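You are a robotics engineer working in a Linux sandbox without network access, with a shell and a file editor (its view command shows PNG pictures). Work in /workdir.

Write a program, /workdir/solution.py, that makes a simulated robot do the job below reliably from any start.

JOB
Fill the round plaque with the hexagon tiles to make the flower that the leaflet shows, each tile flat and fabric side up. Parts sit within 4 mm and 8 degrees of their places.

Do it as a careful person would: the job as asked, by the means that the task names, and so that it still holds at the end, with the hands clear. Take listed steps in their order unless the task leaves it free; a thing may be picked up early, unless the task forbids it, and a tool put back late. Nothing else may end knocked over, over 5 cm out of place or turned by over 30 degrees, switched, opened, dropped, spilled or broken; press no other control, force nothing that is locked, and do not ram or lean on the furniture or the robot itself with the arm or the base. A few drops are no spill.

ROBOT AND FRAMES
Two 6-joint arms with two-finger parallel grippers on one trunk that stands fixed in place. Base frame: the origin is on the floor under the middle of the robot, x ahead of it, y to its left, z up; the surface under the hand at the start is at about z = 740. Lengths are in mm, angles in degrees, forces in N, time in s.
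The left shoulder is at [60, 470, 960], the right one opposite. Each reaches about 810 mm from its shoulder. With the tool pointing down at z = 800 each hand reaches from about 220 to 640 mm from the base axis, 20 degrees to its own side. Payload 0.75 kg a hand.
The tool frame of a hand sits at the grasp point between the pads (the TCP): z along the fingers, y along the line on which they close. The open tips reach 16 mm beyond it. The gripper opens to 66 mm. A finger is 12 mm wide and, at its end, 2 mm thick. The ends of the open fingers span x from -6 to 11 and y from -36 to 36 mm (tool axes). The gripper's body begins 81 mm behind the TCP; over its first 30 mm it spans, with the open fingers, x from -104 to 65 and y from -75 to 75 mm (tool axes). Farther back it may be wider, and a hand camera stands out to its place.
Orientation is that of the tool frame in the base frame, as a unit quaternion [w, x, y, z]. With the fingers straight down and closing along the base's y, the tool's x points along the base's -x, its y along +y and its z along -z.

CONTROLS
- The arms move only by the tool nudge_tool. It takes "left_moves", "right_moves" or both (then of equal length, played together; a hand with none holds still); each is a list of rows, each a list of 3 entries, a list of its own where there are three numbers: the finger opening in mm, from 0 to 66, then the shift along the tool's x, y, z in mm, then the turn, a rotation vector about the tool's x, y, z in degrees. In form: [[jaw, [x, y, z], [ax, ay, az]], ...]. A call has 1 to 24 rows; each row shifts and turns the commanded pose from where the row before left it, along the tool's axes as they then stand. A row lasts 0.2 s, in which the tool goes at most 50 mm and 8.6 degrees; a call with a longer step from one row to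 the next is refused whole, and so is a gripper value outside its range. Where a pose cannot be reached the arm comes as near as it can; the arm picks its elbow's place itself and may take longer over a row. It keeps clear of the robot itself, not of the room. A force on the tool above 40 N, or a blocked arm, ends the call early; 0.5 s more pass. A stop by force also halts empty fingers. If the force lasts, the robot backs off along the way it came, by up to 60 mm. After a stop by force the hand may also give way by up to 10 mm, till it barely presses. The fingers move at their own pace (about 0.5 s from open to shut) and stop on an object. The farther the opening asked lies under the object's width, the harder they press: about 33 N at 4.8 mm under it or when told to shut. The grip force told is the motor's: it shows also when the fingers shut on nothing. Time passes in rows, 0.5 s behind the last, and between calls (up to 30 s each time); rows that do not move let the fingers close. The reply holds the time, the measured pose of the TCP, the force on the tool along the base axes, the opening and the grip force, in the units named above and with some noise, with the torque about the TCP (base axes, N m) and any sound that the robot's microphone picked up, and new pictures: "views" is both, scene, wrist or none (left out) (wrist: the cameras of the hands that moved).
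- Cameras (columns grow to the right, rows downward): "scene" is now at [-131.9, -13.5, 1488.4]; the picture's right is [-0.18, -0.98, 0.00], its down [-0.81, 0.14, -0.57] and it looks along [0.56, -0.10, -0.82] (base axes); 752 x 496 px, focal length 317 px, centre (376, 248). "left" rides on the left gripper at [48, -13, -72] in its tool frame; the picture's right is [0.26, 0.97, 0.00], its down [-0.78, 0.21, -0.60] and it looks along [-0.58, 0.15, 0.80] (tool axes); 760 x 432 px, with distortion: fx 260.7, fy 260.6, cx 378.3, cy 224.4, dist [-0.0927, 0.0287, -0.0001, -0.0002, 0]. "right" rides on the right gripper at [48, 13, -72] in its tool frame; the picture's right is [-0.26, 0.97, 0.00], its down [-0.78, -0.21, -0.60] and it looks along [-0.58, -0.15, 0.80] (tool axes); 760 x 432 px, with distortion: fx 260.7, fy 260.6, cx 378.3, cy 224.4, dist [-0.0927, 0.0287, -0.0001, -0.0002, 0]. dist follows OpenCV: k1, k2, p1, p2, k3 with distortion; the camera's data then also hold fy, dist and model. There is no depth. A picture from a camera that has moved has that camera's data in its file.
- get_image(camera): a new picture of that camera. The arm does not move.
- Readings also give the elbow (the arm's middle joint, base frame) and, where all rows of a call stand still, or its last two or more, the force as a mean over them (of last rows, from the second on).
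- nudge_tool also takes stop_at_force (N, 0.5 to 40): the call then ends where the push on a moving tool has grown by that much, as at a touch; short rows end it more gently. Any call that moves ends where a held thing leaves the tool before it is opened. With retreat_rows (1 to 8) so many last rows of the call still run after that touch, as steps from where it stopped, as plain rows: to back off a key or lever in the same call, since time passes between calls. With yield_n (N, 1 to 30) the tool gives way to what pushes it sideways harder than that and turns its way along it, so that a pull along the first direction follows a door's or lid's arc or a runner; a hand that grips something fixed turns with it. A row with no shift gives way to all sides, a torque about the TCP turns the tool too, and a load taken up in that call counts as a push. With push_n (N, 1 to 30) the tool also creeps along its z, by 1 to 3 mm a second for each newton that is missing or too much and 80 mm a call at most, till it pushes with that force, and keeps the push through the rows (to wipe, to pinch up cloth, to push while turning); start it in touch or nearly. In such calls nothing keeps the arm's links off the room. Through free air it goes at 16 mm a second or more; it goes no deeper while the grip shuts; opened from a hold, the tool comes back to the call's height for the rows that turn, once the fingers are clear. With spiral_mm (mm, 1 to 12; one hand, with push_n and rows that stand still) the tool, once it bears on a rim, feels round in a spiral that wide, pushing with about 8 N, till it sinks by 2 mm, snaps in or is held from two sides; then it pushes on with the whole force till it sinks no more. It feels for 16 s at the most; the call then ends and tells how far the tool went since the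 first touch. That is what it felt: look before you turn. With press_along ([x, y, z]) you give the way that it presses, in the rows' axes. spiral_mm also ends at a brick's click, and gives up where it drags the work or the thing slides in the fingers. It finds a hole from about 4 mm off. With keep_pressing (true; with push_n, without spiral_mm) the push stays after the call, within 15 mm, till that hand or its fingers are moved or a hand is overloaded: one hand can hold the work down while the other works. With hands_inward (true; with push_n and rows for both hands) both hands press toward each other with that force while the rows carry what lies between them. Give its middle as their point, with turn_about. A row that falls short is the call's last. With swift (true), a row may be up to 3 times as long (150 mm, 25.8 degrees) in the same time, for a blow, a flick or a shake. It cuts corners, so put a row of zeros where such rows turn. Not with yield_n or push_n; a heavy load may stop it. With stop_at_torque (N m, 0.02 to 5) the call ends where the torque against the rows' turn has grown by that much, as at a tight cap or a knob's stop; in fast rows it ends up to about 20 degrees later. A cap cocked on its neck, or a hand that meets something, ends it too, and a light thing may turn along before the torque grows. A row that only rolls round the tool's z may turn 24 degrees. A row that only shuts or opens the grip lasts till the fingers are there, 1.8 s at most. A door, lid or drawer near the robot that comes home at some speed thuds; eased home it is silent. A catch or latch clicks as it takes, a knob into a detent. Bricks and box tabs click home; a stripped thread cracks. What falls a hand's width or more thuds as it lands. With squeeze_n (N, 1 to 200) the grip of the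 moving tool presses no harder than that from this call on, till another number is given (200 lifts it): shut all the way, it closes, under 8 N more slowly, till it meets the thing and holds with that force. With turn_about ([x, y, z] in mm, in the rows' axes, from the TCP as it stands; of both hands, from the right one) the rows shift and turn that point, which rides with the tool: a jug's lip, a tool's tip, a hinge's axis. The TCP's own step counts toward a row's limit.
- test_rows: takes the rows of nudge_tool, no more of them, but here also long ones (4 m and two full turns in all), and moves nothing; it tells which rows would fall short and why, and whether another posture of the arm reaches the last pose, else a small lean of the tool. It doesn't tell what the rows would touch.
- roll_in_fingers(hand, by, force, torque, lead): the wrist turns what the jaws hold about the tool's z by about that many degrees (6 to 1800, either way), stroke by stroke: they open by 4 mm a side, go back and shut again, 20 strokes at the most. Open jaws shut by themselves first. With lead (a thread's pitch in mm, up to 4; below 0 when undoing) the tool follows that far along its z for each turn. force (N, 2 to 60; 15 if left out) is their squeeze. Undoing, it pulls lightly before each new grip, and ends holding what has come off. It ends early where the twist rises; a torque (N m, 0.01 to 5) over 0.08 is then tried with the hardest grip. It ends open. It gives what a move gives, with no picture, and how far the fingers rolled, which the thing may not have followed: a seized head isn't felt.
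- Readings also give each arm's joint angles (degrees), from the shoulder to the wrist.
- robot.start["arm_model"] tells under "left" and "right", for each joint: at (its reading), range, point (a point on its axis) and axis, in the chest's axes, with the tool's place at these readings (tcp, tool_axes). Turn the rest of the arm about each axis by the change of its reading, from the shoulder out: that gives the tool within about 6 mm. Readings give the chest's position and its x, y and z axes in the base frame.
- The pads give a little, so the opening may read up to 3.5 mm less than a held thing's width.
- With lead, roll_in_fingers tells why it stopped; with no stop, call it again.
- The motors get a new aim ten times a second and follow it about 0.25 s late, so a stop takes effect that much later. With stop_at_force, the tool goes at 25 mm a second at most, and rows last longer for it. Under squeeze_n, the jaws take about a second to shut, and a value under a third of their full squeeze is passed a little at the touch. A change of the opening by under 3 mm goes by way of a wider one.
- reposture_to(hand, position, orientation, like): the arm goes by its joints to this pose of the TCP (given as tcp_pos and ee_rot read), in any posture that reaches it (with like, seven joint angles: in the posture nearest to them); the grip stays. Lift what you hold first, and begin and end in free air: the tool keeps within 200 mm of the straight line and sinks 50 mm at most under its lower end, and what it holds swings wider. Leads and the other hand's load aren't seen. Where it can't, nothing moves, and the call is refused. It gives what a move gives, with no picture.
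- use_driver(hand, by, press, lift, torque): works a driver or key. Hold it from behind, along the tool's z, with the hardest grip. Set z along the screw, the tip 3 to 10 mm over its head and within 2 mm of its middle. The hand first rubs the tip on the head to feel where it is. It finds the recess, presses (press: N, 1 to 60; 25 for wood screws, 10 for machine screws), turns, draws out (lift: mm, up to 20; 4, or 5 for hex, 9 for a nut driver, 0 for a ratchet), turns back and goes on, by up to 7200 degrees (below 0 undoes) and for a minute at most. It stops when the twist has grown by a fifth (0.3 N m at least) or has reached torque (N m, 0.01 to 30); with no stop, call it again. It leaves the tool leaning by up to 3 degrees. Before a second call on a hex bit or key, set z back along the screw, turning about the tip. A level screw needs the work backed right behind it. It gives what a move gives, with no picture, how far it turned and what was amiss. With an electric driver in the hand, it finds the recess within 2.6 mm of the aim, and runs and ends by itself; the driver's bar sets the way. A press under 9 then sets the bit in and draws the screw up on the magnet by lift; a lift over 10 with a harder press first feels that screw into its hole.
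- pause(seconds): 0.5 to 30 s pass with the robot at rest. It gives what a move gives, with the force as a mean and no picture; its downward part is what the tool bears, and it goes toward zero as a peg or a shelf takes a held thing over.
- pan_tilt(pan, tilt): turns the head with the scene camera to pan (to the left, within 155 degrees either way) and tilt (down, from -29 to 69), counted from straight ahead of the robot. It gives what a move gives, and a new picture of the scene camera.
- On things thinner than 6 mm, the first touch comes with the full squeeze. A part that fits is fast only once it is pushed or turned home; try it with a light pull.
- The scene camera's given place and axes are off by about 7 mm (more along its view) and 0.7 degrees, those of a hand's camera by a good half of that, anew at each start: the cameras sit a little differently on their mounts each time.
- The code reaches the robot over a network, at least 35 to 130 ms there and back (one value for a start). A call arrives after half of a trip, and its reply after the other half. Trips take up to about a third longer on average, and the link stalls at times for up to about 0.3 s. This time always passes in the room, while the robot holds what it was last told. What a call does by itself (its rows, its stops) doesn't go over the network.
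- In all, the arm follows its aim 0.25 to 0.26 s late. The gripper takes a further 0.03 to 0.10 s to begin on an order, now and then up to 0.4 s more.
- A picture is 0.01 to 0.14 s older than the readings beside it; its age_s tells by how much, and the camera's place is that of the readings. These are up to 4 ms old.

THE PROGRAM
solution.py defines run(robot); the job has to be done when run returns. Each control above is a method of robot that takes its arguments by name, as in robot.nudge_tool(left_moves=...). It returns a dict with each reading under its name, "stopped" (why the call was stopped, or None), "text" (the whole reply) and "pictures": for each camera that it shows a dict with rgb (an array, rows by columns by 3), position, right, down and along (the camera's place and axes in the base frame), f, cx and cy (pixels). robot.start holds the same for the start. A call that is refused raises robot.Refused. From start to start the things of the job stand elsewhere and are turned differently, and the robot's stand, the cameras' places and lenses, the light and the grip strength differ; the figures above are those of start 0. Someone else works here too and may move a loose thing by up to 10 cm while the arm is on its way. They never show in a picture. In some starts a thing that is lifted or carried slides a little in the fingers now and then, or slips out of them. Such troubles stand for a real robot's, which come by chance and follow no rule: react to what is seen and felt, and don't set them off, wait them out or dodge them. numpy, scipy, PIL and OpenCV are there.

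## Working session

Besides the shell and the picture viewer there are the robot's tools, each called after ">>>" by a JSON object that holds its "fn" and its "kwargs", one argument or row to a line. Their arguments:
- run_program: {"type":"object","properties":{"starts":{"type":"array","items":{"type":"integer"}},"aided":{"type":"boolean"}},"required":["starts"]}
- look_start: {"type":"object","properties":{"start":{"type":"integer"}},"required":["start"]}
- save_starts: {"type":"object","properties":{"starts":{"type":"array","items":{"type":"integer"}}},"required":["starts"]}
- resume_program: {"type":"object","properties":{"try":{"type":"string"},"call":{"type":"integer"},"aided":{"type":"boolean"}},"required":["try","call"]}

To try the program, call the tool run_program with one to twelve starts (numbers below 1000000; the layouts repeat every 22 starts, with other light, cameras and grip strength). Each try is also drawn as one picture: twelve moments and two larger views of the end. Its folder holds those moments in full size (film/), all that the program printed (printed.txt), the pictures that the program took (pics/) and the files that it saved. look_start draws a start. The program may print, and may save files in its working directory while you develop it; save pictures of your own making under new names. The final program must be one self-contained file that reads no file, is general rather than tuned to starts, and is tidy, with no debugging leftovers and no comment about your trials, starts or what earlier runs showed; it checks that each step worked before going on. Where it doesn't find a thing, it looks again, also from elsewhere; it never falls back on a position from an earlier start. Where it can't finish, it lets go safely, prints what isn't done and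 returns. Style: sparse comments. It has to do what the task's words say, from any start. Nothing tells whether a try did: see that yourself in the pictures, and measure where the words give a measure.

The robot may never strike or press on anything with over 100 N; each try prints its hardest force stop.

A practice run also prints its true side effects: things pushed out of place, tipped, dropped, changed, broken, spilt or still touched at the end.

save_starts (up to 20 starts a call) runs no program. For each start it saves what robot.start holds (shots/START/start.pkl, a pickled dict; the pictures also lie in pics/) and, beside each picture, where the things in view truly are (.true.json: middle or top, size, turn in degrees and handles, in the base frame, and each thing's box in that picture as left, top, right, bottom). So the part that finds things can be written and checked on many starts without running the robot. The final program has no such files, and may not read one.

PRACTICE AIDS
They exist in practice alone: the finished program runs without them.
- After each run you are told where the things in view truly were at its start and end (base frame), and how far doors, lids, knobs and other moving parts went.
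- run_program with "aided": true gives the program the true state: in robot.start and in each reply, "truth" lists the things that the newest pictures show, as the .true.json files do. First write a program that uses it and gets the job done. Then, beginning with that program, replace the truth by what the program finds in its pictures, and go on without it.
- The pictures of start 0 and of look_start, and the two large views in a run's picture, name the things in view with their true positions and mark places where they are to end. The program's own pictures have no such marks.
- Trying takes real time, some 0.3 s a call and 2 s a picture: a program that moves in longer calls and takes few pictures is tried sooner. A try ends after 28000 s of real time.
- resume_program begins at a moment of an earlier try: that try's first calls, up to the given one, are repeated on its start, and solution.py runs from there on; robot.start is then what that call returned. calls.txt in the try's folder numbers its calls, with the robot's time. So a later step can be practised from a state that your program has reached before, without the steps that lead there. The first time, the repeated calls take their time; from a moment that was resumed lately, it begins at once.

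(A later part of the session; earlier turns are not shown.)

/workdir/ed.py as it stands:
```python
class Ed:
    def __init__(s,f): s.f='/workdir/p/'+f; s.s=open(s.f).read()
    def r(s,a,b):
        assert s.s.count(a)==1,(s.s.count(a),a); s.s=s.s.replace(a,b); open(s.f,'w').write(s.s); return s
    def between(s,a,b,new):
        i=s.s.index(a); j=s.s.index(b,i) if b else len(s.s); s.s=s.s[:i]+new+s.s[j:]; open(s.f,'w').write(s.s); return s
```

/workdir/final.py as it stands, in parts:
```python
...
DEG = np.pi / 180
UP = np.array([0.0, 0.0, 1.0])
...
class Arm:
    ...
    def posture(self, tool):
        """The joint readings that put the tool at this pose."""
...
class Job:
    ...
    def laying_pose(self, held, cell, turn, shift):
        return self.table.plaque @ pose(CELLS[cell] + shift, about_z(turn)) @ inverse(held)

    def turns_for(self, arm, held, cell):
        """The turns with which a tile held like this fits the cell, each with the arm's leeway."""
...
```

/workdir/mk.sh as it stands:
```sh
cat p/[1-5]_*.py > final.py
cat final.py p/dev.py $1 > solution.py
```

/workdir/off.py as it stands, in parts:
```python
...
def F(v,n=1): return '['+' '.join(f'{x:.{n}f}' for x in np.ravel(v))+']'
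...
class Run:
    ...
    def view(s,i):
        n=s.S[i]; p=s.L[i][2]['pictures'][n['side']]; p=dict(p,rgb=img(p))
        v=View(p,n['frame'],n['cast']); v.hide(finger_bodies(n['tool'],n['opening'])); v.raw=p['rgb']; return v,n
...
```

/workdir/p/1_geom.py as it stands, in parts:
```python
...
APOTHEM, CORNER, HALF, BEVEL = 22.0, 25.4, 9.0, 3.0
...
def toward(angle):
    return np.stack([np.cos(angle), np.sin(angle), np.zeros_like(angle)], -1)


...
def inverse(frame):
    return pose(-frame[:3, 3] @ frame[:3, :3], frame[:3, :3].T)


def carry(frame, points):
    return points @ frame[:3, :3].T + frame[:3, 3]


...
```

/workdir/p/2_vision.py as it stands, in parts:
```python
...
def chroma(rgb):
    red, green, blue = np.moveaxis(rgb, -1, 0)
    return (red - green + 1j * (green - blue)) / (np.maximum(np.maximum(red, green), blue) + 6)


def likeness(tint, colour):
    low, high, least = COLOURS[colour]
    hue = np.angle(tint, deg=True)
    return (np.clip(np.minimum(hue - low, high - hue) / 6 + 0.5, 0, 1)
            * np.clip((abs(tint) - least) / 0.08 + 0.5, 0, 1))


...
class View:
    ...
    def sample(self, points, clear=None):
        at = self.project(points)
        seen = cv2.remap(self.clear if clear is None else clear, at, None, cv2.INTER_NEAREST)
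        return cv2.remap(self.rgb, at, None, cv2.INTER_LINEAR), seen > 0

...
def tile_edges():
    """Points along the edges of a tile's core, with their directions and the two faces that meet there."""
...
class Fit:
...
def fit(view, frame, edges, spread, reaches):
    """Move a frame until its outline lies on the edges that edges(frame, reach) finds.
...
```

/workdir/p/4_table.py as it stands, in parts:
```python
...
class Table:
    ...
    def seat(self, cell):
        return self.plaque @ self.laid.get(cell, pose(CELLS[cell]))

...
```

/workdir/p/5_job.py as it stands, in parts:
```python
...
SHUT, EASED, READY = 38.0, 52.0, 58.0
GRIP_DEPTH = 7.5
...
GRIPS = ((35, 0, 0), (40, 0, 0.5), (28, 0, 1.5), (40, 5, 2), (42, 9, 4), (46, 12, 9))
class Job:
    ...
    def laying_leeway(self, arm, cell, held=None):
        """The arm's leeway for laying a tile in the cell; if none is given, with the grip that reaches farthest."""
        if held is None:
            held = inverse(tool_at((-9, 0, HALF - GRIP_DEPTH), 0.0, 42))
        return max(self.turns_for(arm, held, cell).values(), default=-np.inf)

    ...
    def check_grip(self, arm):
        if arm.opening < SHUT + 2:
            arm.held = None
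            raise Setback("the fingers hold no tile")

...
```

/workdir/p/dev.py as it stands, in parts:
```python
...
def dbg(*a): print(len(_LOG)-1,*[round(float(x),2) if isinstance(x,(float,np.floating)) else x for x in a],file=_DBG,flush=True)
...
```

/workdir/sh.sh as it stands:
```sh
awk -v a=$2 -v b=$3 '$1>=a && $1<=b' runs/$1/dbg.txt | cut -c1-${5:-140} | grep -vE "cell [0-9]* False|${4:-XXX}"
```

```bash
cd /workdir && sh sh.sh 015_start1 105 135 "cell|locate" 160; echo; sh sh.sh 015_start9 60 85 "cell|locate" 160; cat off.py t11.py pv.py
```

```text
105      l move 175.4 [708.5 280.4 794.8] err [-2.3 -1.0 -4.5] F [-4.6, 0.5, 1.2] 65.7
106    LOC2 green [712.0 277.1 758.4] y22.0 t0.2 h41 s0.80
106   follow [712.0 277.1 758.4] y22.0 t0.2 h41 s0.80
107      l move 178.2 [708.1 280.2 761.9] err [-0.5 -1.0 1.6] F [-6.0, 0.8, 2.8] 57.6
108   follow [712.1 277.2 758.9] y21.9 t0.1 h41 s0.79
109      l step 179.9 [708.2 280.2 760.4] err [-0.2 -0.6 -0.4] F [-7.2, 1.3, 2.7] 57.6
111      l move 182.7 [708.8 279.9 812.4] err [-2.7 0.9 -1.8] F [0.5, 0.3, -4.1] 42.5
112   held [4.7 -0.2 -1.7 -0.1 4.5 -0.1] h34 s0.88 42.5
112 LAY left 5 green
113      l move 187.2 [626.8 32.4 817.4] err [-1.2 0.3 -3.0] F [-11.1, 7.2, 0.4] 42.5
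114   held [4.8 -0.2 -1.9 -0.6 3.9 0.1] h35 s0.91 42.5
114   plaque [550.8 74.4 775.6] y-0.0 t0.2 h37 s0.93 off [-0.8 -1.1 36.8] y0.1 t0.9
115      l move 189.8 [624.4 34.9 789.9] err [-2.2 -0.7 -0.5] F [2.0, -1.4, 0.9] 42.5
116   held [4.8 -0.2 -2.0 -0.7 3.0 0.0] h33 s0.86 42.5
116   plaque [550.3 73.6 775.9] y0.1 t0.3 h56 s0.92 off [-4.1 1.2 10.9] y-0.6 t1.3
117      l step 191.6 [624.0 34.3 788.8] err [-0.8 -0.0 -1.0] F [-10.5, 7.0, 0.9] 42.5
118      l step 192.4 [624.0 34.3 788.8] err [-0.8 -0.2 -1.7] F [-11.1, 5.5, 1.2] 42.5
119      l step 193.2 [624.0 34.3 788.8] err [-1.1 0.4 -1.5] F [12.1, -8.1, -2.8] 42.5
120      l step 194.1 [624.0 34.3 788.8] err [0.2 0.3 -0.7] F [-11.1, 6.2, 1.3] 42.5
121      l move 195.5 [624.0 34.4 781.3] err [-1.6 1.1 -2.5] F [-5.2, 3.8, 2.5] 42.5
122   held [4.8 -0.1 -1.8 -0.7 2.8 0.0] h32 s0.84 42.5
122   plaque [550.4 73.5 776.1] y0.2 t0.3 h58 s0.86 off [-3.7 2.3 0.6] y-0.2 t0.5
122 SETBACK lay the tile cannot be laid as it sits in the fingers 58 0.86
122 LET_GO
124      l move 201.2 [528.0 252.0 810.8] err [0.1 -1.3 1.4] F [1.7, -0.6, 2.1] 42.5
125   held [4.7 -0.2 -1.7 -0.4 3.6 -0.1] h35 s0.92 42.5
126      l move 203.6 [528.0 252.0 766.8] err [1.3 -0.2 -0.9] F [-4.7, 1.6, 1.9] 42.5
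127      l move 205.2 [528.0 252.0 753.8] err [2.7 -0.2 6.8] F [-5.4, 2.6, 11.2] 42.5
129      l move 207.9 [529.6 252.0 791.7] err [0.9 -0.0 -0.8] F [5.5, -0.4, -4.1] 56.3
129 SETDOWN left [528.0 252.0 762.0] y-15.0 t0.0
129 LET_GO done [1, 2, 5, 6, 7, 8, 9, 10, 11, 12, 13, 14, 15, 16, 17, 18] [-36.2 25.1 0.0]
130      l move 211.5 [431.0 636.8 976.6] err [-0.6 1.1 -4.5] F [4.3, 1.9, 0.1] 56.3
131 SURVEY 16 g[534 249] g[732 -351] g[654 -138] b[735 414] b[651 285] y[747 -276] b[558 336] r[495 492] b[639 372] b[621 -339] r[600 495] b[402 -117] p[489 -14
131 INSPECT
132      l move 217.6 [527.1 92.4 850.0] err [-1.5 -0.8 0.8] F [0.6, -1.3, 2.3] 65.5
133   plaque [550.3 73.7 774.9] y0.2 t0.0 h195 s0.90
134      l move 223.0 [431.0 636.8 976.6] err [-2.4 1.8 -2.9] F [2.1, 3.4, -1.3] 65.5

60      r move 99.5 [456.0 -152.1 780.6] err [0.7 0.3 -0.9] F [5.5, 3.6, -4.6] 42.5
62      r move 102.2 [456.7 -151.5 815.0] err [0.3 -0.3 -0.6] F [1.0, 0.2, -3.1] 52.0
63   plaque [535.0 -107.1 775.7] y0.1 t0.3 h90 s0.83
63 LAID 3 [-0.4 0.1 -0.0] y-0.1 t0.0 h40 s0.84
63 PICK right green [439.2 -382.8 757.3] y15.7 t0.0 0
64      r move 105.9 [391.4 -393.8 825.0] err [1.2 0.4 0.5] F [4.2, 1.5, -2.4] 65.7
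66      r move 109.2 [438.6 -382.5 794.6] err [-5.0 -0.6 -2.1] F [-3.5, 0.1, 1.7] 65.7
67    LOC2 green [438.7 -382.2 757.6] y15.9 t0.1 h43 s0.85
67   follow [438.7 -382.2 757.6] y15.9 t0.1 h43 s0.85
68      r move 112.2 [438.7 -382.2 761.1] err [2.4 -1.4 0.4] F [-2.1, 0.3, 1.2] 57.6
69   follow [438.9 -382.1 758.4] y16.1 t0.1 h40 s0.84
70      r step 113.9 [438.9 -382.1 759.9] err [0.3 -0.1 -0.1] F [1.7, 0.0, 1.4] 57.6
72      r move 116.8 [438.9 -382.2 810.6] err [0.4 -0.9 0.1] F [-0.2, 0.1, -4.0] 42.9
73   held [0.3 0.0 -1.3 0.3 -6.9 0.1] h29 s0.92 42.9
73 LAY right 0 green
74      r move 121.5 [612.8 -62.3 818.4] err [-0.4 -1.8 -2.3] F [-10.3, -6.2, 1.4] 42.9
75   held [0.2 0.1 -1.4 0.2 -7.0 -0.0] h29 s0.91 42.9
75   plaque [538.5 -106.8 775.1] y0.2 t0.4 h70 s0.83 off [-3.3 -1.2 38.7] y-0.2 t0.4
76      r move 124.2 [614.2 -62.9 790.1] err [0.4 0.2 4.4] F [-4.6, -2.6, 2.1] 42.9
77   held [0.3 0.0 -1.3 0.2 -7.2 0.0] h29 s0.90 42.9
77   plaque [538.6 -106.9 775.3] y0.3 t0.2 h62 s0.92 off [-1.3 -0.8 16.7] y-0.1 t0.6
77 SETBACK lay the tile cannot be laid as it sits in the fingers 62 0.92
77 LET_GO
79      r move 129.9 [612.0 -276.0 810.5] err [0.9 -1.4 0.2] F [0.9, 0.0, 2.4] 42.9
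80   held [0.3 -0.0 -1.4 0.2 -7.1 -0.1] h29 s0.91 42.9
81      r move 132.4 [612.0 -276.0 766.5] err [-0.0 -0.3 1.6] F [1.7, -0.2, 1.9] 42.9
82      r move 134.1 [612.0 -276.0 753.5] err [2.3 0.7 6.5] F [-12.0, -3.5, 11.6] 42.9
84      r move 136.7 [613.3 -275.6 792.2] err [0.4 0.5 1.7] F [3.1, 0.1, -3.0] 56.7
84 SETDOWN right [612.0 -276.0 762.0] y-5.6 t0.0
84 LET_GO done [0, 1, 2, 4, 5, 6, 7, 8, 9, 10, 11, 12, 13, 14, 15, 16, 17, 18] [0.0 0.0 0.0]
85      r move 140.5 [431.0 -636.8 976.6] err [0.2 0.1 -0.8] F [3.8, -3.6, 0.6] 56.7
from tools import *
import glob as _g; exec(''.join(open(f).read() for f in sorted(_g.glob('/workdir/p/[1-5]_*.py'))))
np.set_printoptions(precision=2,suppress=True,linewidth=200)
def F(v,n=1): return '['+' '.join(f'{x:.{n}f}' for x in np.ravel(v))+']'
def P(T): return F(T[:3,3])+f' y{wrap(yaw_of(T),60*DEG)/DEG:.1f} t{tilt_of(T)/DEG:.1f}'
class Run:
    def __init__(s,name):
        s.name=name; s.L=rl2(name); s.S=pickle.load(open(f'/workdir/runs/{name}/snap.pkl','rb'))
    def view(s,i):
        n=s.S[i]; p=s.L[i][2]['pictures'][n['side']]; p=dict(p,rgb=img(p))
        v=View(p,n['frame'],n['cast']); v.hide(finger_bodies(n['tool'],n['opening'])); v.raw=p['rgb']; return v,n
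def crop(v,place,r=70,k=4,marks=()):
    c=np.int32(v.project(np.asarray(place,float)).round()); x0,y0=c-r
    M=np.array([[k,0,-(x0-.5)*k-.5],[0,k,-(y0-.5)*k-.5]],float)
    im=cv2.warpAffine(v.raw,M,(2*r*k,2*r*k),flags=cv2.INTER_CUBIC)
    for pts,col in marks:
        for u in v.project(pts): cv2.circle(im,tuple(np.int32((M@np.r_[u,1]).round())),1,col,-1)
    return im
def tmark(v,frame,cov=(),col=(0,255,255)): return carry(frame,tile_outline(carry(inverse(frame),v.eye),cov)[0]),col
def pmark(v,frame,col=(255,255,0)): return carry(frame,plaque_outline(carry(inverse(frame),v.eye))[0]),col
import sys
from off import *
ims=[]
for a in sys.argv[1:]:
    name,i=a.split(':'); r=Run(name); i=int(i)
    while i not in r.S: i-=1
    v,n=r.view(i); j=min(k for k in r.S if k>i); m=r.S[j]
    marks=[tmark(v,f) for c,f in n['loose']]+[tmark(v,n['plaque']@s,col=(255,255,0)) for s in n['laid'].values()]
    if n['held']: marks.append(tmark(v,n['tool']@n['held'][1],col=(255,0,255)))
    im=crop(v,carry(n['tool'],np.array([0,0,16.]))-(0 if n['held'] else 10)*UP,105,2,marks); cv2.putText(im,f'{name[4:]}:{i}',(5,20),0,.6,(0,0,0),2); ims.append(im)
save('a',grid(ims,min(3,len(ims))))
import sys
from off import *
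r=Run(sys.argv[1]); ims=[]
for a in sys.argv[3:]:
    i=int(a)
    while not r.L[i][2].get('pictures'): i+=1
    p=list(r.L[i][2]['pictures'].values())[0]; im=cv2.resize(img(p),(760,432)) 
    if sys.argv[2]=='c': im=im[40:400,190:570].copy()
    cv2.putText(im,str(i),(5,20),0,.7,(0,255,255),2); ims.append(im)
save('a',grid(ims,min(len(ims),4 if sys.argv[2]=='c' else 2)))
```

View /workdir/start0/pics/000_scene.png

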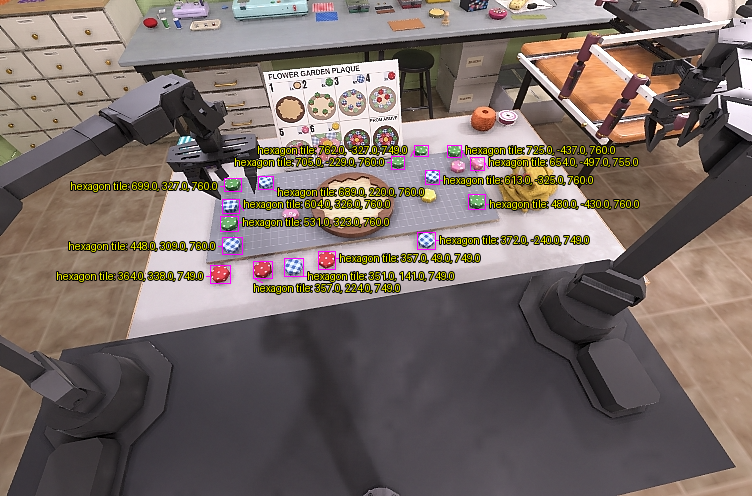

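```bash
cd /workdir && grep -E "CAL |PULL" runs/015_start1/dbg.txt runs/015_start9/dbg.txt; cat replay.py; cat tools.py | head -60
```

```text
runs/015_start1/dbg.txt:22 CAL [588.4 49.3 775.0] y0.0 t0.0 [-0.7 -0.1 0.4 2.0 0.3 0.7] [-1.8 -0.2 -0.0 4.1 2.7 -1.2] [-8.6 1.3 0.0]
runs/015_start1/dbg.txt:22 PULL (2, 44)
runs/015_start9/dbg.txt:23 CAL [535.6 -107.9 775.0] y-0.1 t0.0 [-1.6 0.2 -0.1 2.3 -0.5 0.2] [0.4 -0.1 0.5 -4.0 2.3 -1.1] [-13.4 -2.9 0.0]
import sys,os,shutil
from tools import *
name=sys.argv[1]; L=rl2(name)
class R:
    class Refused(Exception): pass
    def __init__(s): s.i=0; s.start=s.rep(L[0])
    def rep(s,l): return dict(l[2],pictures={c:dict(p,rgb=img(p)) for c,p in l[2]['pictures'].items()})
    def __getattr__(s,n):
        def f(**k):
            s.i+=1; l=L[s.i]; assert l[0]==n,(s.i,l[0],n); return s.rep(l)
        return f
src=open('/workdir/solution.py').read()
os.makedirs('/workdir/tmp/rp',exist_ok=True); os.chdir('/workdir/tmp/rp')
exec(src); 
try: run(R())
finally: shutil.copy('snap.pkl',f'/workdir/runs/{name}/snap.pkl')
import pickle,cv2,numpy as np,json
def load(s): return pickle.load(open(f'/workdir/shots/{s}/start.pkl','rb'))
def save(n,rgb): cv2.imwrite(f'/workdir/tmp/{n}.png',np.ascontiguousarray(rgb[...,::-1]))
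def grid(ims,c):
    while len(ims)%c: ims.append(np.zeros_like(ims[0]))
    return np.vstack([np.hstack(ims[i:i+c]) for i in range(0,len(ims),c)])
def proj(p,P):
    P=np.asarray(P,float)-p['position']
    x,y,z=P@p['right'],P@p['down'],P@p['along']
    x=x/z;y=y/z
    if 'dist' in p:
        k1,k2,p1,p2,k3=p['dist'];r=x*x+y*y;g=1+k1*r+k2*r*r+k3*r**3
        x,y=x*g+2*p1*x*y+p2*(r+2*x*x),y*g+p1*(r+2*y*y)+2*p2*x*y
    return np.stack([p['f']*x+p['cx'],p.get('fy',p['f'])*y+p['cy']],-1)
def top(p,z,x0,x1,y0,y1,s):
    X,Y=np.meshgrid(np.arange(x1,x0,-s),np.arange(y1,y0,-s),indexing='ij')
    uv=proj(p,np.stack([X,Y,X*0+z],-1)).astype(np.float32)
    return cv2.remap(p['rgb'],uv[...,0],uv[...,1],cv2.INTER_CUBIC)
def runlog(n):
    import glob
    return pickle.load(open(glob.glob(f'/workdir/runs/{n:03d}_*/log.pkl')[0],'rb'))
def rl(name): return pickle.load(open(f'/workdir/runs/{name}/log.pkl','rb'))
def rl2(name):
    import glob,os
    L=pickle.load(open(f'/workdir/runs/{name}/log.pkl','rb'))
    fs={c:sorted(glob.glob(f'/workdir/runs/{name}/pics/*_{c}.png'),key=lambda f:int(os.path.basename(f).split('_')[0])) for c in ('left','right','scene')}
    for l in L:
        if isinstance(l[2],str): continue
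        for c,p in l[2]['pictures'].items(): p['file']=fs[c].pop(0) if fs[c] else None
    return L
def img(p): return cv2.imread(p['file'])[...,::-1].copy()
```

```bash
cd /workdir && sh sh.sh 015_start9 165 200 "cell|locate" 160; echo; sh sh.sh 015_start9 292 322 "cell" 160
```

```text
165   plaque [535.5 -108.5 775.5] y-0.1 t0.3 h116 s0.78
165 LAID 1 [-0.3 0.1 0.0] y0.4 t0.0 h40 s0.83
165 PICK right green [735.0 -435.0 762.0] y0.0 t0.0 5
166      l move 264.7 [431.0 636.8 976.6] err [-0.5 -1.0 0.6] F [3.7, 2.8, -1.3] 51.6
167      r move 268.2 [670.1 -438.4 825.0] err [-0.3 3.1 -1.2] F [0.2, 0.1, 2.7] 65.7
169      r move 270.8 [743.1 -436.3 789.7] err [-6.0 1.6 -5.7] F [-8.9, 0.8, 2.6] 65.7
170    LOC2 green [743.3 -436.5 753.8] y-5.2 t16.3 h44 s0.82
170   follow [743.3 -436.5 753.8] y-5.2 t16.3 h44 s0.82
171      r move 273.7 [743.3 -436.6 757.3] err [-0.8 2.0 -1.9] F [-10.3, 0.8, 2.1] 65.7
172   follow [743.2 -436.4 753.7] y-5.6 t16.7 h46 s0.88
173      r step 275.4 [743.3 -436.5 755.2] err [0.2 0.5 -0.0] F [-5.5, 0.4, 2.7] 65.7
175      r move 278.3 [744.1 -436.8 811.6] err [0.0 -0.6 -1.9] F [1.3, -0.3, -3.7] 49.4
176   held [-0.5 0.1 -1.3 4.2 14.6 29.2] h41 s0.88 49.4
177 SETBACK move stopped in row 13 (right hand): the held thing left the tool 41 0.88
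177 LET_GO
180      r move 286.4 [562.8 -361.1 863.6] err [5.6 -1.8 6.1] F [-0.4, 0.2, -3.2] 53.5
180 LET_GO done [2, 5, 6, 7, 8, 9, 10, 11, 12, 13, 14, 15, 16, 17, 18] [0.0 0.0 0.0]
181      r move 289.4 [431.0 -636.8 976.6] err [-0.4 -1.0 4.6] F [5.6, -3.1, -0.7] 53.5
182 SURVEY 15 g[702 180] y[612 -384] b[459 336] p[651 -465] b[435 -297] r[384 258] r[507 81] p[333 -357] b[342 -168] b[348 171] b[381 87] b[726 267] r[630 294] 
182 INSPECT
184      l move 297.4 [479.1 -39.9 850.0] err [-2.7 -2.8 -0.3] F [-7.9, 7.0, 1.1] 65.8
185   plaque [535.6 -107.2 774.3] y-0.1 t0.4 h136 s0.85
186      l move 303.4 [431.0 636.8 976.6] err [0.6 -1.7 -2.5] F [5.3, 3.7, 0.5] 65.8
187      r move 308.0 [511.7 -125.4 850.0] err [7.9 1.4 7.7] F [-0.5, 0.3, 2.7] 65.7
188   plaque [535.6 -108.4 774.6] y-0.1 t0.4 h209 s0.92
188 INSPECT done [2, 5, 7, 8, 9, 11, 12, 13, 14, 15, 16, 17, 18] [0.0 0.0 0.0]
188 SNUG 6
189      r move 310.7 [566.9 -116.0 815.6] err [9.1 -2.6 5.6] F [-6.1, -3.4, 1.4] 65.7
190   plaque [535.4 -108.4 775.4] y0.0 t0.5 h181 s0.77
192      r move 315.2 [566.8 -115.7 778.3] err [9.2 -3.0 6.7] F [-6.1, -2.8, 1.9] 0.0
193      r step 316.1 [566.8 -115.7 776.3] err [0.4 0.6 0.8] F [0.7, 0.6, 1.5] 0.0
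194      r move 318.1 [584.2 -115.7 776.4] err [-1.7 0.8 -1.6] F [-5.6, -4.4, 1.2] 0.0
195      r move 319.9 [580.1 -116.0 816.4] err [-0.1 -1.1 -1.5] F [2.2, 2.2, -3.2] 0.0
197   plaque [535.6 -108.4 775.5] y0.0 t0.3 h170 s0.82
197 SETBACK snug a blue tile does not sit flat in its place 19 0.37
197 LET_GO
200      r move 325.9 [579.9 -116.5 850.8] err [-0.6 -1.3 -1.4] F [0.5, 0.6, -3.6] 66.0
200 LET_GO done [2, 5, 6, 7, 8, 9, 11, 12, 13, 14, 15, 16, 17, 18] [0.0 0.0 0.0]

293      r move 517.4 [515.6 -134.3 777.5] err [-0.9 -0.5 -0.1] F [-5.1, -2.8, 2.1] 0.0
294      r step 518.2 [515.6 -134.3 775.5] err [-1.5 -0.7 -1.3] F [-7.9, -2.9, 1.7] 0.0
295      r step 519.1 [515.6 -134.3 775.5] err [1.3 -0.6 0.6] F [4.7, 1.3, -2.3] 0.0
296      r move 520.9 [509.2 -145.5 775.4] err [0.6 0.4 0.1] F [9.1, 3.3, -2.7] 0.0
297      r move 522.8 [511.2 -142.1 815.5] err [-0.4 -2.7 -1.4] F [0.7, 0.1, -3.9] 0.0
299   plaque [534.7 -108.6 774.7] y0.0 t0.1 h145 s0.89
299 SNUG done [2, 5, 6, 7, 8, 9, 11, 12, 13, 14, 15, 16, 17, 18] [0.0 0.0 0.0]
299 PICK right green [525.0 -354.0 762.0] y0.0 t0.0 5
300      r move 528.5 [486.2 -363.7 825.0] err [0.5 0.4 0.1] F [5.5, 1.5, -2.9] 65.6
301    locate yellow [613.9 -381.3 760.0] y2.4 t0.0 h20 s0.79
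301 SETBACK pick the green tile is not where it was 20 0.78
301 LET_GO
304      r move 533.6 [488.0 -362.1 861.6] err [-0.8 -0.5 -1.0] F [0.3, 1.1, -3.6] 65.6
304 LET_GO done [2, 5, 6, 7, 8, 9, 11, 12, 13, 14, 15, 16, 17, 18] [0.0 0.0 0.0]
305      r move 537.0 [431.0 -636.8 976.6] err [-0.9 -1.5 1.7] F [5.1, -3.7, -0.8] 65.6
306 SURVEY 14 y[612 -384] g[702 180] p[651 -468] r[384 255] b[438 -300] b[462 336] p[333 -357] r[507 81] b[342 -168] b[381 84] b[726 264] r[630 294] p[576 261] 
306 INSPECT
308      l move 544.6 [478.6 -40.2 850.0] err [-3.2 -2.4 -0.6] F [-6.5, 5.8, 0.7] 65.8
309   plaque [535.3 -107.9 775.4] y-0.1 t0.3 h137 s0.80
310      l move 550.5 [431.0 636.8 976.6] err [1.7 -0.1 -2.5] F [4.9, 3.6, -0.4] 65.8
311      r move 555.1 [511.5 -126.0 850.0] err [0.5 1.8 1.6] F [0.7, -0.6, 2.7] 65.6
312   plaque [535.7 -107.5 775.3] y0.1 t0.3 h193 s0.91
312 INSPECT done [2, 5, 6, 7, 8, 9, 10, 11, 12, 13, 14, 15, 16, 17, 18] [0.0 0.0 0.0]
312 PICK right green [525.0 -354.0 762.0] y0.0 t0.0 5
313      r move 558.8 [486.2 -363.7 825.0] err [1.1 0.6 -0.0] F [-0.5, -0.7, 1.5] 65.6
314    locate yellow [614.3 -380.6 760.7] y5.2 t11.0 h21 s0.85
314 SETBACK pick the green tile is not where it was 21 0.83
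314 LET_GO
317      r move 563.6 [487.7 -362.7 860.4] err [0.6 0.0 -0.9] F [-0.4, 1.0, -3.6] 65.6
317 LET_GO done [2, 5, 6, 7, 8, 9, 10, 11, 12, 13, 14, 15, 16, 17, 18] [0.0 0.0 0.0]
318      r move 566.8 [431.0 -636.8 976.6] err [1.9 0.8 2.6] F [4.6, -4.6, -1.5] 65.6
319 SURVEY 15 y[612 -384] g[702 180] p[651 -468] r[384 255] b[438 -300] b[462 336] r[507 81] p[333 -357] b[342 -168] b[381 84] b[348 168] b[726 264] r[630 294] 
319 INSPECT
321      l move 574.4 [479.7 -39.4 850.0] err [-2.5 -2.2 0.4] F [-6.0, 6.2, 0.4] 65.8
322   plaque [535.4 -106.7 773.9] y0.1 t0.1 h143 s0.89
```

```bash
cd /workdir && python pv.py 015_start9 f 176 182 301 314; python - <<'E'
from off import *
r=Run('015_start9')
for i in (176,177,178,179): print(i,r.L[i][2]['text'][:600].replace('\n',' | ')); print()
E
```

```text
176 time_s: 279.1 | left_tcp_pos: [419.1, 642.7, 995.1] | left_ee_rot: [0.05, 0.944, -0.101, 0.31] | left_wrist_force: [1.6, 2.2, 0.4] | left_mean force: [1.64, 1.3, -0.46] | left_moment: [-0.02, -0.01, 0.01] | left_gripper_width: 51.6 | left_gripper_force: 0.0 | left_joint angles: [-39.9, -4.0, 0.0, 115.1, 38.1, 52.6, 108.5] | left_elbow: [87.9, 493.3, 1262.2] | right_tcp_pos: [747.8, -440.7, 834.1] | right_ee_rot: [-0.136, 0.931, 0.144, 0.307] | right_wrist_force: [0.5, -1.0, -3.1] | right_mean force: [0.73, -0.23, -3.68] | right_moment: [0.01, -0.12, -0.07] | right_gripper_width: 49.4 | right_gripper_force: 21.7 | right_joint a

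177 time_s: 282.5 | left_tcp_pos: [419.2, 642.6, 995.5] | left_ee_rot: [0.05, 0.943, -0.103, 0.311] | left_wrist_force: [-0.1, 1.6, 0.3] | left_moment: [-0.02, 0.07, -0.05] | left_gripper_width: 51.6 | left_gripper_force: 0.1 | left_joint angles: [-39.9, -4.1, 0.0, 115.1, 38.2, 52.6, 108.3] | left_elbow: [91.5, 495.2, 1262.3] | right_tcp_pos: [569.0, -371.0, 843.8] | right_ee_rot: [-0.206, 0.785, 0.499, 0.305] | right_wrist_force: [-6.0, 0.7, 2.0] | right_moment: [0.11, 0.05, 0.02] | right_gripper_width: 37.8 | right_gripper_force: 0.0 | right_joint angles: [-3.4, 34.4, 0.0, 93.6, 56.4, 50.6, 74.6] | right_elbow: [277.7, -482.6,

178 time_s: 283.7 | left_tcp_pos: [419.2, 642.6, 995.5] | left_ee_rot: [0.05, 0.943, -0.102, 0.311] | left_wrist_force: [0.1, -0.4, 1.1] | left_mean force: [0.35, 0.25, 0.65] | left_moment: [-0.03, 0.06, -0.02] | left_gripper_width: 51.6 | left_gripper_force: 0.1 | left_joint angles: [-39.9, -4.1, 0.0, 115.2, 38.2, 52.6, 108.3] | left_elbow: [91.5, 495.2, 1262.3] | right_tcp_pos: [572.0, -372.1, 845.9] | right_ee_rot: [-0.202, 0.784, 0.499, 0.31] | right_wrist_force: [-1.7, -0.8, -0.6] | right_mean force: [-2.05, 0.17, -1.14] | right_moment: [0.04, 0.08, 0.11] | right_gripper_width: 37.8 | right_gripper_force: 0.0 | right_joint an

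179 time_s: 284.9 | left_tcp_pos: [419.2, 642.6, 995.4] | left_ee_rot: [0.05, 0.943, -0.102, 0.311] | left_wrist_force: [0.8, -0.2, 0.5] | left_mean force: [0.2, 0.33, 0.68] | left_moment: [0.02, 0.08, -0.08] | left_gripper_width: 51.6 | left_gripper_force: 0.1 | left_joint angles: [-39.9, -4.1, 0.0, 115.2, 38.2, 52.6, 108.3] | left_elbow: [91.5, 495.2, 1262.3] | right_tcp_pos: [575.1, -372.7, 848.2] | right_ee_rot: [-0.199, 0.783, 0.5, 0.314] | right_wrist_force: [-1.3, -0.2, -2.2] | right_mean force: [-1.57, -0.12, -1.25] | right_moment: [0.01, 0.09, 0.13] | right_gripper_width: 53.5 | right_gripper_force: 0.1 | right_joint angl
```

View /workdir/tmp/a.png

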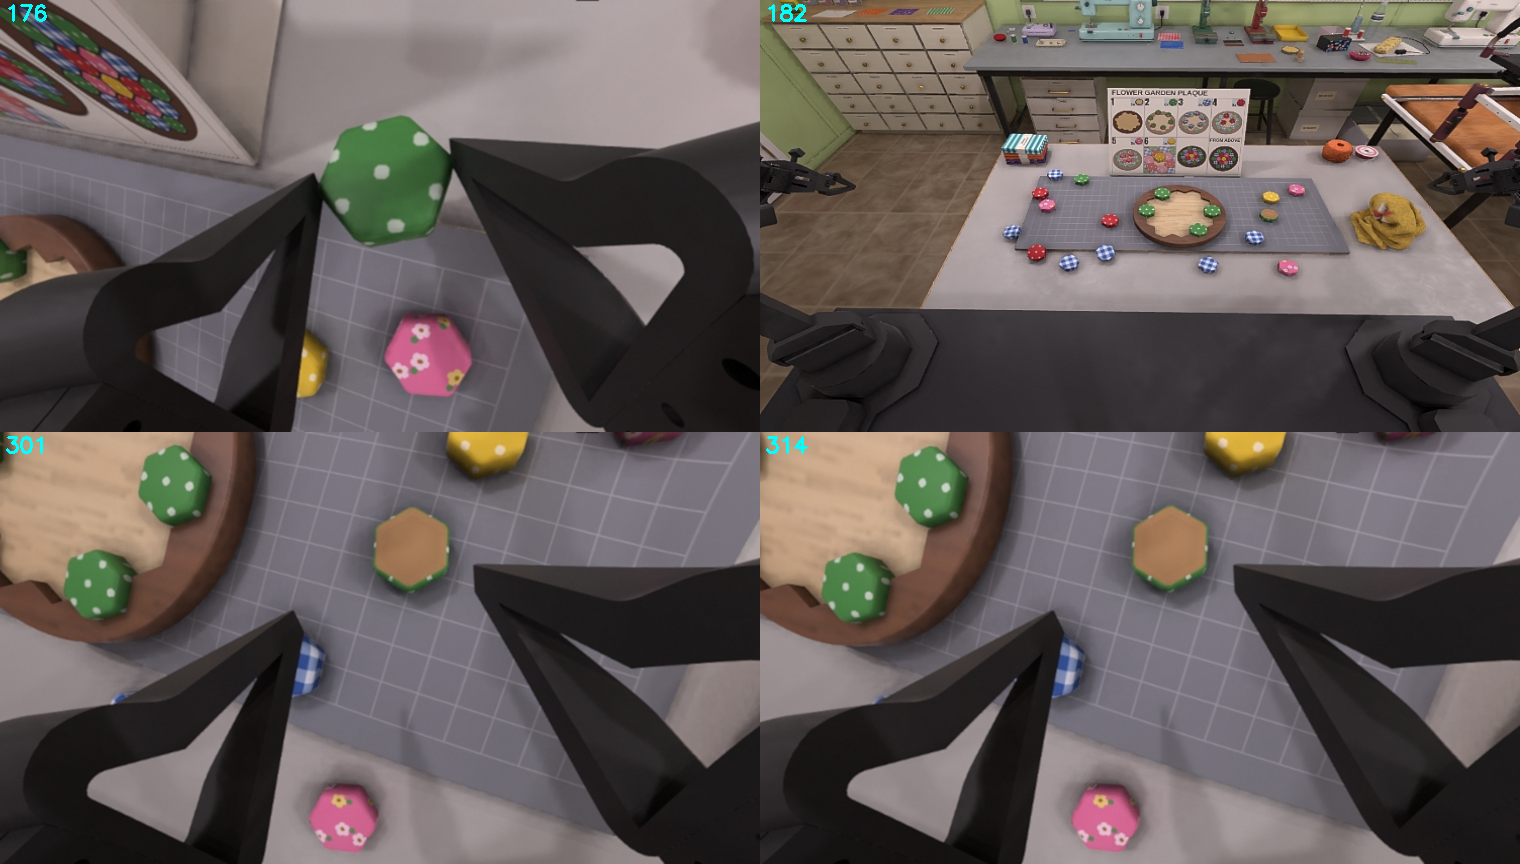

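```bash
cd /workdir && cat > t14.py <<'E'
from off import *
import re
def mkjob(r):
    class R: start=r.L[0][2]
    j=Job(R())
    l=[l for l in open(f'/workdir/runs/{r.name}/dbg.txt') if ' CAL ' in l][0]
    o=re.findall(r'\[(.*?)\]',l)
    for a,x in zip(j.arms,o[1:3]): a.offsets=np.array(x.split(),float)*DEG
    j.scene_shift=np.array(o[3].split(),float)
    return j
if __name__=='__main__':
  for name,ids in (('015_start1',(112,116,122,125)),('015_start9',(73,77,80))):
    r=Run(name); j=mkjob(r)
    for i in ids:
        n=r.S[i]; arm=j.arms[n['side']=='right']; j.table.plaque=n['plaque']; cell=r.S[ids[-1]]['cell']
        t=j.turns_for(arm,n['held'][1],cell); k=max(t,key=t.get)
        print(name,i,F(list(t.values())),*[F(arm.posture(j.laying_pose(n['held'][1],cell,k,l*UP))*arm.signs/DEG) for l in (3,45)])
  print(r.L[0][2]['arm_model']['right'])
E
python t14.py; python - <<'E'
import glob,re,numpy as np
for d in sorted(glob.glob('/workdir/runs/01[1-5]_*')):
    prev=None;n=0
    for l in open(d+'/dbg.txt'):
        w=l.split()
        if w[1]=='PICK': prev=None;n+=1
        if w[1]=='held':
            h=np.array(re.findall(r'\[(.*?)\]',l)[0].split(),float)
            if prev is not None and (np.abs(h-prev)[:3].max()>1.2 or np.abs(h-prev)[3:].max()>3): print(d[-12:],prev,l.strip())
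            if prev is None and abs(h[5])>10: print(d[-12:],'corner',l.strip())
            prev=h
E
```

```text
015_start1 112 [1.6 -11.0 -86.9] [31.9 67.4 36.8 28.3 41.4 138.9] [31.9 63.4 36.6 26.4 45.2 141.5]
015_start1 116 [1.3 -10.8 -88.4] [32.0 67.7 35.4 26.3 43.1 140.3] [32.0 64.0 34.7 24.6 47.2 142.8]
015_start1 122 [0.4 -10.5 -88.7] [32.3 68.6 33.2 24.2 45.0 142.5] [32.3 65.1 32.1 22.7 49.3 144.8]
015_start1 125 [-0.0 -10.5 -88.8] [32.3 69.0 32.1 23.8 45.8 143.1] [32.3 65.6 30.9 22.3 50.2 145.4]
015_start9 73 [1.9 -8.9 -95.1] [32.1 67.1 32.3 19.2 53.3 147.6] [32.1 64.2 30.0 18.4 58.4 149.2]
015_start9 77 [0.4 -8.9 -95.4] [32.0 68.6 29.2 19.2 54.7 147.6] [32.0 65.9 26.7 18.4 59.8 149.2]
015_start9 80 [-0.4 -8.9 -95.6] [32.0 69.4 27.6 18.8 55.9 148.0] [32.0 66.9 24.6 18.1 61.3 149.6]
{'at': [51.69, 14.96, 0.0, 80.95, 0.14, 85.08, 51.4], 'range': [[-175.0, 175.0], [-104.0, 70.0], [0.0, 0.0], [2.0, 178.0], [-175.0, 175.0], [-105.0, 126.0], [-175.0, 175.0]], 'point': [[60.0, -470.0, -48.0], [60.0, -470.0, 0.0], [60.0, -470.0, 0.0], [143.7, -364.1, 274.5], [267.0, -208.0, 253.9], [328.7, -130.0, 243.6], [327.3, -131.2, 138.9]], 'axis': [[0.0, 0.0, 1.0], [-0.7846, 0.6199, 0.0], [0.0, 0.0, 0.0], [-0.7846, 0.6199, 0.0], [0.6167, 0.7805, -0.1029], [-0.7845, 0.6201, 0.0025], [-0.0127, -0.012, -0.9998]], 'slides': [False, False, False, False, False, False, False], 'tcp': [326.2, -132.4, 43.9], 'tool_axes': [[-0.9999, -0.0039, 0.0119], [-0.004, 0.9999, -0.012], [-0.0119, -0.012, -0.9999]]}
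s/011_start0 corner 199   held [0.6 0.1 -0.0 1.0 4.4 19.5] h37 s0.85 48.3
s/011_start0 [ 8.  -0.2 -2.4 -0.3 10.6  0.3] 366   held [8.8 -1.0 -4.0 0.4 12.2 0.5] h20 s0.49 42.7
s/011_start0 corner 512   held [0.4 0.1 -0.4 2.7 -6.7 -29.8] h35 s0.81 49.3
s/012_start1 [-0.1 -0.2 -1.2  0.4  0.1  0.1] 161   held [-0.1 0.0 -7.0 0.6 0.6 0.1] h30 s0.85 42.4
s/012_start1 [ 0.7  0.2 -0.5 -0.2 -0.2 -0.1] 183   held [0.8 0.1 -5.4 -0.5 -0.1 0.0] h29 s0.81 42.8
s/012_start2 [-0.2 -0.  -0.3  0.1  0.7  0.1] 268   held [-0.8 0.1 1.1 -2.7 9.9 -0.7] h19 s0.58 42.6
s/012_start2 corner 431   held [0.5 -0.1 -2.1 0.7 0.1 29.6] h31 s0.67 49.2
s/012_start2 corner 582   held [-1.9 -0.1 -2.0 0.3 0.3 29.9] h38 s0.82 49.2
s/012_start2 [-1.9 -0.1 -2.   0.3  0.3 29.9] 584   held [-3.2 -0.1 -0.9 2.7 -13.9 -10.7] h21 s0.54 42.6
s/012_start2 corner 598   held [0.0 -0.1 -1.4 -1.7 -6.7 29.6] h36 s0.80 49.1
s/012_start4 [ 3.2 -0.3 -1.9  0.5  5.1  0.4] 496   held [2.8 -0.3 -5.1 0.5 6.0 0.5] h26 s0.67 43.0
s/012_start4 corner 545   held [-0.1 0.0 -1.2 1.5 -7.4 -29.9] h36 s0.79 49.2
s/012_start5 [-1.2  0.2 -1.6  0.4 -0.2 -0.4] 57   held [-0.6 0.9 -3.3 -0.2 0.2 -0.6] h20 s0.58 42.8
s/012_start5 corner 216   held [0.2 -0.1 -0.1 -1.8 8.7 -29.8] h41 s0.85 49.3
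s/012_start5 [-0.7  0.4 -3.5  0.9 -0.5 -0.5] 496   held [1.1 2.5 -6.1 1.2 -19.2 -8.7] h19 s0.48 43.4
s/012_start5 [  1.1   2.5  -6.1   1.2 -19.2  -8.7] 498   held [1.4 3.4 -7.5 1.3 -19.7 -10.0] h17 s0.44 43.4
s/012_start5 [-0.3  0.5 -1.2 -1.6  5.1 -0.5] 617   held [0.4 0.4 -2.6 -0.8 5.5 -0.0] h21 s0.65 42.6
s/012_start6 corner 109   held [-0.6 0.1 -0.5 2.8 10.0 20.0] h35 s0.74 47.8
s/012_start6 [ 6.8  0.3 -1.9  0.6  8.  -0.6] 360   held [6.9 0.3 -3.0 1.9 3.7 -0.6] h24 s0.64 42.6
s/012_start6 [ 7.2  0.6 -3.8  1.9  2.3 -1.9] 365   held [7.1 0.2 -3.8 4.7 -1.0 -0.1] h18 s0.48 42.6
s/012_start6 corner 459   held [-0.4 -0.2 -0.6 -1.0 5.1 -29.7] h37 s0.85 48.9
s/014_start1 [-0.2 -0.  -0.6  0.8  0.1  0.6] 303   held [-0.0 -0.5 -1.0 2.7 3.5 0.7] h23 s0.58 42.7
s/014_start1 [ 0.8 -0.2 -0.8  0.5  0.4  0.5] 341   held [0.4 0.1 -5.4 0.3 0.9 0.2] h31 s0.89 42.3
s/014_start3 corner 320   held [0.3 -0.2 -0.6 1.3 -7.7 -29.8] h35 s0.77 49.9
s/014_start3 corner 419   held [0.3 -0.0 -0.4 13.1 -28.0 -28.3] h25 s0.52 49.2
s/014_start3 [ 7.5 -0.1 -1.5  0.5  8.7 -1.5] 469   held [7.3 0.1 -1.6 1.0 4.3 -1.3] h32 s0.84 42.7
s/014_start3 [ 7.3 -0.  -1.3  0.9  3.3 -0.4] 605   held [7.1 -0.0 -0.2 0.7 9.4 -0.3] h30 s0.79 42.8
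s/014_start4 [ 0.7 -0.  -0.8 -1.   0.6  0.3] 62   held [0.6 0.1 -4.3 -1.0 0.9 -0.1] h29 s0.83 42.8
s/014_start4 [ 2.3 -0.3 -0.7 -0.2  3.  -0.2] 253   held [1.8 -0.1 -3.2 0.1 3.6 -0.0] h32 s0.89 42.9
s/014_start4 [-0.1  1.3  0.9 -8.4 12.7 -2.1] 325   held [0.1 0.0 -0.9 -3.9 -3.8 -1.2] h23 s0.60 42.8
s/014_start4 [ 6.9 -0.2 -2.7 -0.4  9.7  0.1] 587   held [7.0 -0.1 -3.7 -2.2 5.0 0.3] h32 s0.84 42.9
s/014_start4 [ 7.  -0.1 -3.7 -2.2  5.   0.3] 594   held [7.6 -1.1 -2.8 5.2 14.6 1.8] h28 s0.70 42.9
s/014_start4 [ 7.6 -1.1 -2.8  5.2 14.6  1.8] 597   held [6.9 -0.2 -2.6 -0.6 10.3 -0.2] h25 s0.68 42.9
s/014_start4 [ 7.  -0.3 -2.7 -0.1  8.4  0.1] 624   held [7.0 -0.2 -3.2 -1.4 4.6 0.0] h30 s0.80 43.0
s/014_start4 corner 672   held [0.1 0.0 -1.3 1.3 -7.5 -29.9] h38 s0.85 49.3
s/014_start4 [  0.1   0.   -1.3   1.3  -7.5 -29.9] 674   held [0.1 -0.0 -1.2 -3.4 -7.1 29.9] h38 s0.85 49.3
s/015_start1 [-1.5  0.2 -1.9 -0.5  4.5 -0.1] 331   held [-1.7 0.2 -4.3 -0.3 4.2 -0.0] h31 s0.92 42.9
s/015_start1 [ 4.7  0.1 -1.   0.6  5.5  0.6] 403   held [4.6 0.0 -1.1 2.2 1.7 1.2] h29 s0.84 42.5
s/015_start1 [-0.9 -0.3 -2.2 -0.1  1.   0.1] 583   held [-0.9 -0.1 -4.9 -0.2 0.8 0.4] h26 s0.77 42.6
/015_start10 corner 156   held [-1.2 0.2 -1.2 0.1 6.1 -29.9] h36 s0.88 49.0
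/015_start10 [-0.5 -0.1 -1.8 -0.3 -0.1  0.6] 312   held [-0.5 -0.0 -3.9 0.4 0.7 0.1] h27 s0.86 42.5
/015_start10 [ 0.5 -0.1 -0.9  0.  -0.9  0.2] 388   held [0.4 0.4 -0.4 0.9 -8.0 0.6] h25 s0.77 42.6
/015_start11 corner 141   held [-1.0 -0.3 -1.6 -0.5 -7.2 18.7] h35 s0.87 47.3
/015_start11 [ 6.1 -0.  -2.3  0.9  3.7 -0.1] 414   held [6.7 -0.1 -3.6 0.4 3.1 -0.0] h31 s0.80 42.5
/015_start11 [10.9  0.  -4.3  0.5 10.1  0.1] 435   held [12.0 -0.2 -6.5 0.5 10.3 0.2] h32 s0.76 42.7
/015_start12 [-3.6 -0.5 -2.6  1.6  6.8  0.7] 233   held [-3.9 0.1 -1.0 1.2 6.2 1.5] h28 s0.89 42.6
/015_start12 corner 407   held [0.3 0.2 -0.4 0.1 0.2 30.0] h34 s0.81 49.2
/015_start12 [ 0.3  0.2 -0.4  0.1  0.2 30. ] 409   held [0.3 0.1 -0.4 -0.2 0.3 -30.0] h34 s0.82 49.2
/015_start12 [ 4.9  0.4 -0.5  1.6  7.5  2. ] 501   held [5.2 0.4 -1.9 4.2 0.7 1.6] h24 s0.63 42.6
s/015_start7 corner 417   held [0.7 -0.0 -2.1 -0.2 -0.0 30.0] h36 s0.87 48.9
s/015_start8 corner 315   held [1.0 -0.1 -1.4 0.1 0.5 29.9] h35 s0.84 49.2
s/015_start8 corner 488   held [0.4 -0.0 -1.6 -0.0 0.5 29.9] h33 s0.80 49.0
s/015_start9 corner 33   held [-0.7 0.1 -0.7 0.0 0.1 -29.8] h36 s0.87 49.5
s/015_start9 [ 0.5  0.2 -1.1 -0.2  0.3 -0.2] 135   held [0.4 0.1 -4.5 0.2 0.5 -0.0] h28 s0.88 42.5
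s/015_start9 corner 176   held [-0.5 0.1 -1.3 4.2 14.6 29.2] h41 s0.88 49.4
```

```bash
cd /workdir && python - <<'E'
from ed import Ed
Ed('2_vision.py').r('''    return fit(view, frame, edges, spread, reaches)


def locate(''','''    found = fit(view, frame, edges, spread, reaches)
    rgb, seen = view.sample(carry(found.frame, TILE_FACE))
    return found if likeness(chroma(rgb), colour)[seen].sum() > 0.35 * seen.sum() else Fit(found.frame, 0, 0)


def locate(''').r('''TILE_EDGES = tile_edges()
''','''TILE_EDGES = tile_edges()
TILE_FACE = np.array([5, 11, 16])[:, None, None] * toward(np.arange(0, 360, 20) * DEG) + HALF * UP
''')
Ed('4_table.py').r("seat[2, 3] / (2.2 * vague),","abs(seat[2, 3] + 0.5) / (2.7 * vague),")
e=Ed('5_job.py')
e.r('''        self.setbacks = 0
''','''        self.setbacks = 0
        self.fumbled = False
''')
e.r('''        depth = GRIP_DEPTH + 4 * (self.setbacks > 1 and self.setbacks % 2 == 0)
''','')
e.r('''            for lean, back, extra in GRIPS:
                cost = least + extra
''','''            for (lean, back, extra), depth in product(GRIPS, (SHALLOW, DEEP)):
                cost = least + extra + 20 * (self.fumbled and depth == SHALLOW)
''')
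e.r('''                if turn % 60 == 0:
                    leeway = self.laying_leeway(arm, cell, inverse(tool) @ tile.frame)
                    cost += 1.5 * max(5 - leeway, 0) if leeway > 1.6 else 12
''','''                leeway = self.laying_leeway(arm, cell, inverse(tool) @ tile.frame) if turn % 60 == 0 else 0
                cost += 1.5 * max(5 - leeway, 0) if leeway > 1.6 else 12 + 3 * (depth == SHALLOW)
''')
e.r("least = {0: 0, 30: 20}.get(turn % 60, 26)","least = {0: 0, 30: 8}.get(turn % 60, 14)")
e.r("GRIP_DEPTH = 7.5\n","SHALLOW, DEEP = 8.0, 13.5\n")
e.r("HALF - GRIP_DEPTH), 0.0, 42","HALF - SHALLOW), 0.0, 42")
e.r('''    def check_grip(self, arm):
        if arm.opening < SHUT + 2:
''','''    def check_grip(self, arm):
        self.fumbled = arm.opening < SHUT + 2
        if self.fumbled:
''')
e.r("if self.laying_leeway(arm, cell, arm.held.frame) < 0:","if not self.turns_for(arm, arm.held.frame, cell):")
Ed('1_geom.py').r("from dataclasses import dataclass\n","from dataclasses import dataclass\nfrom itertools import product\n")
E
sh mk.sh; python -c "import final"
```

```text
(no output)
```

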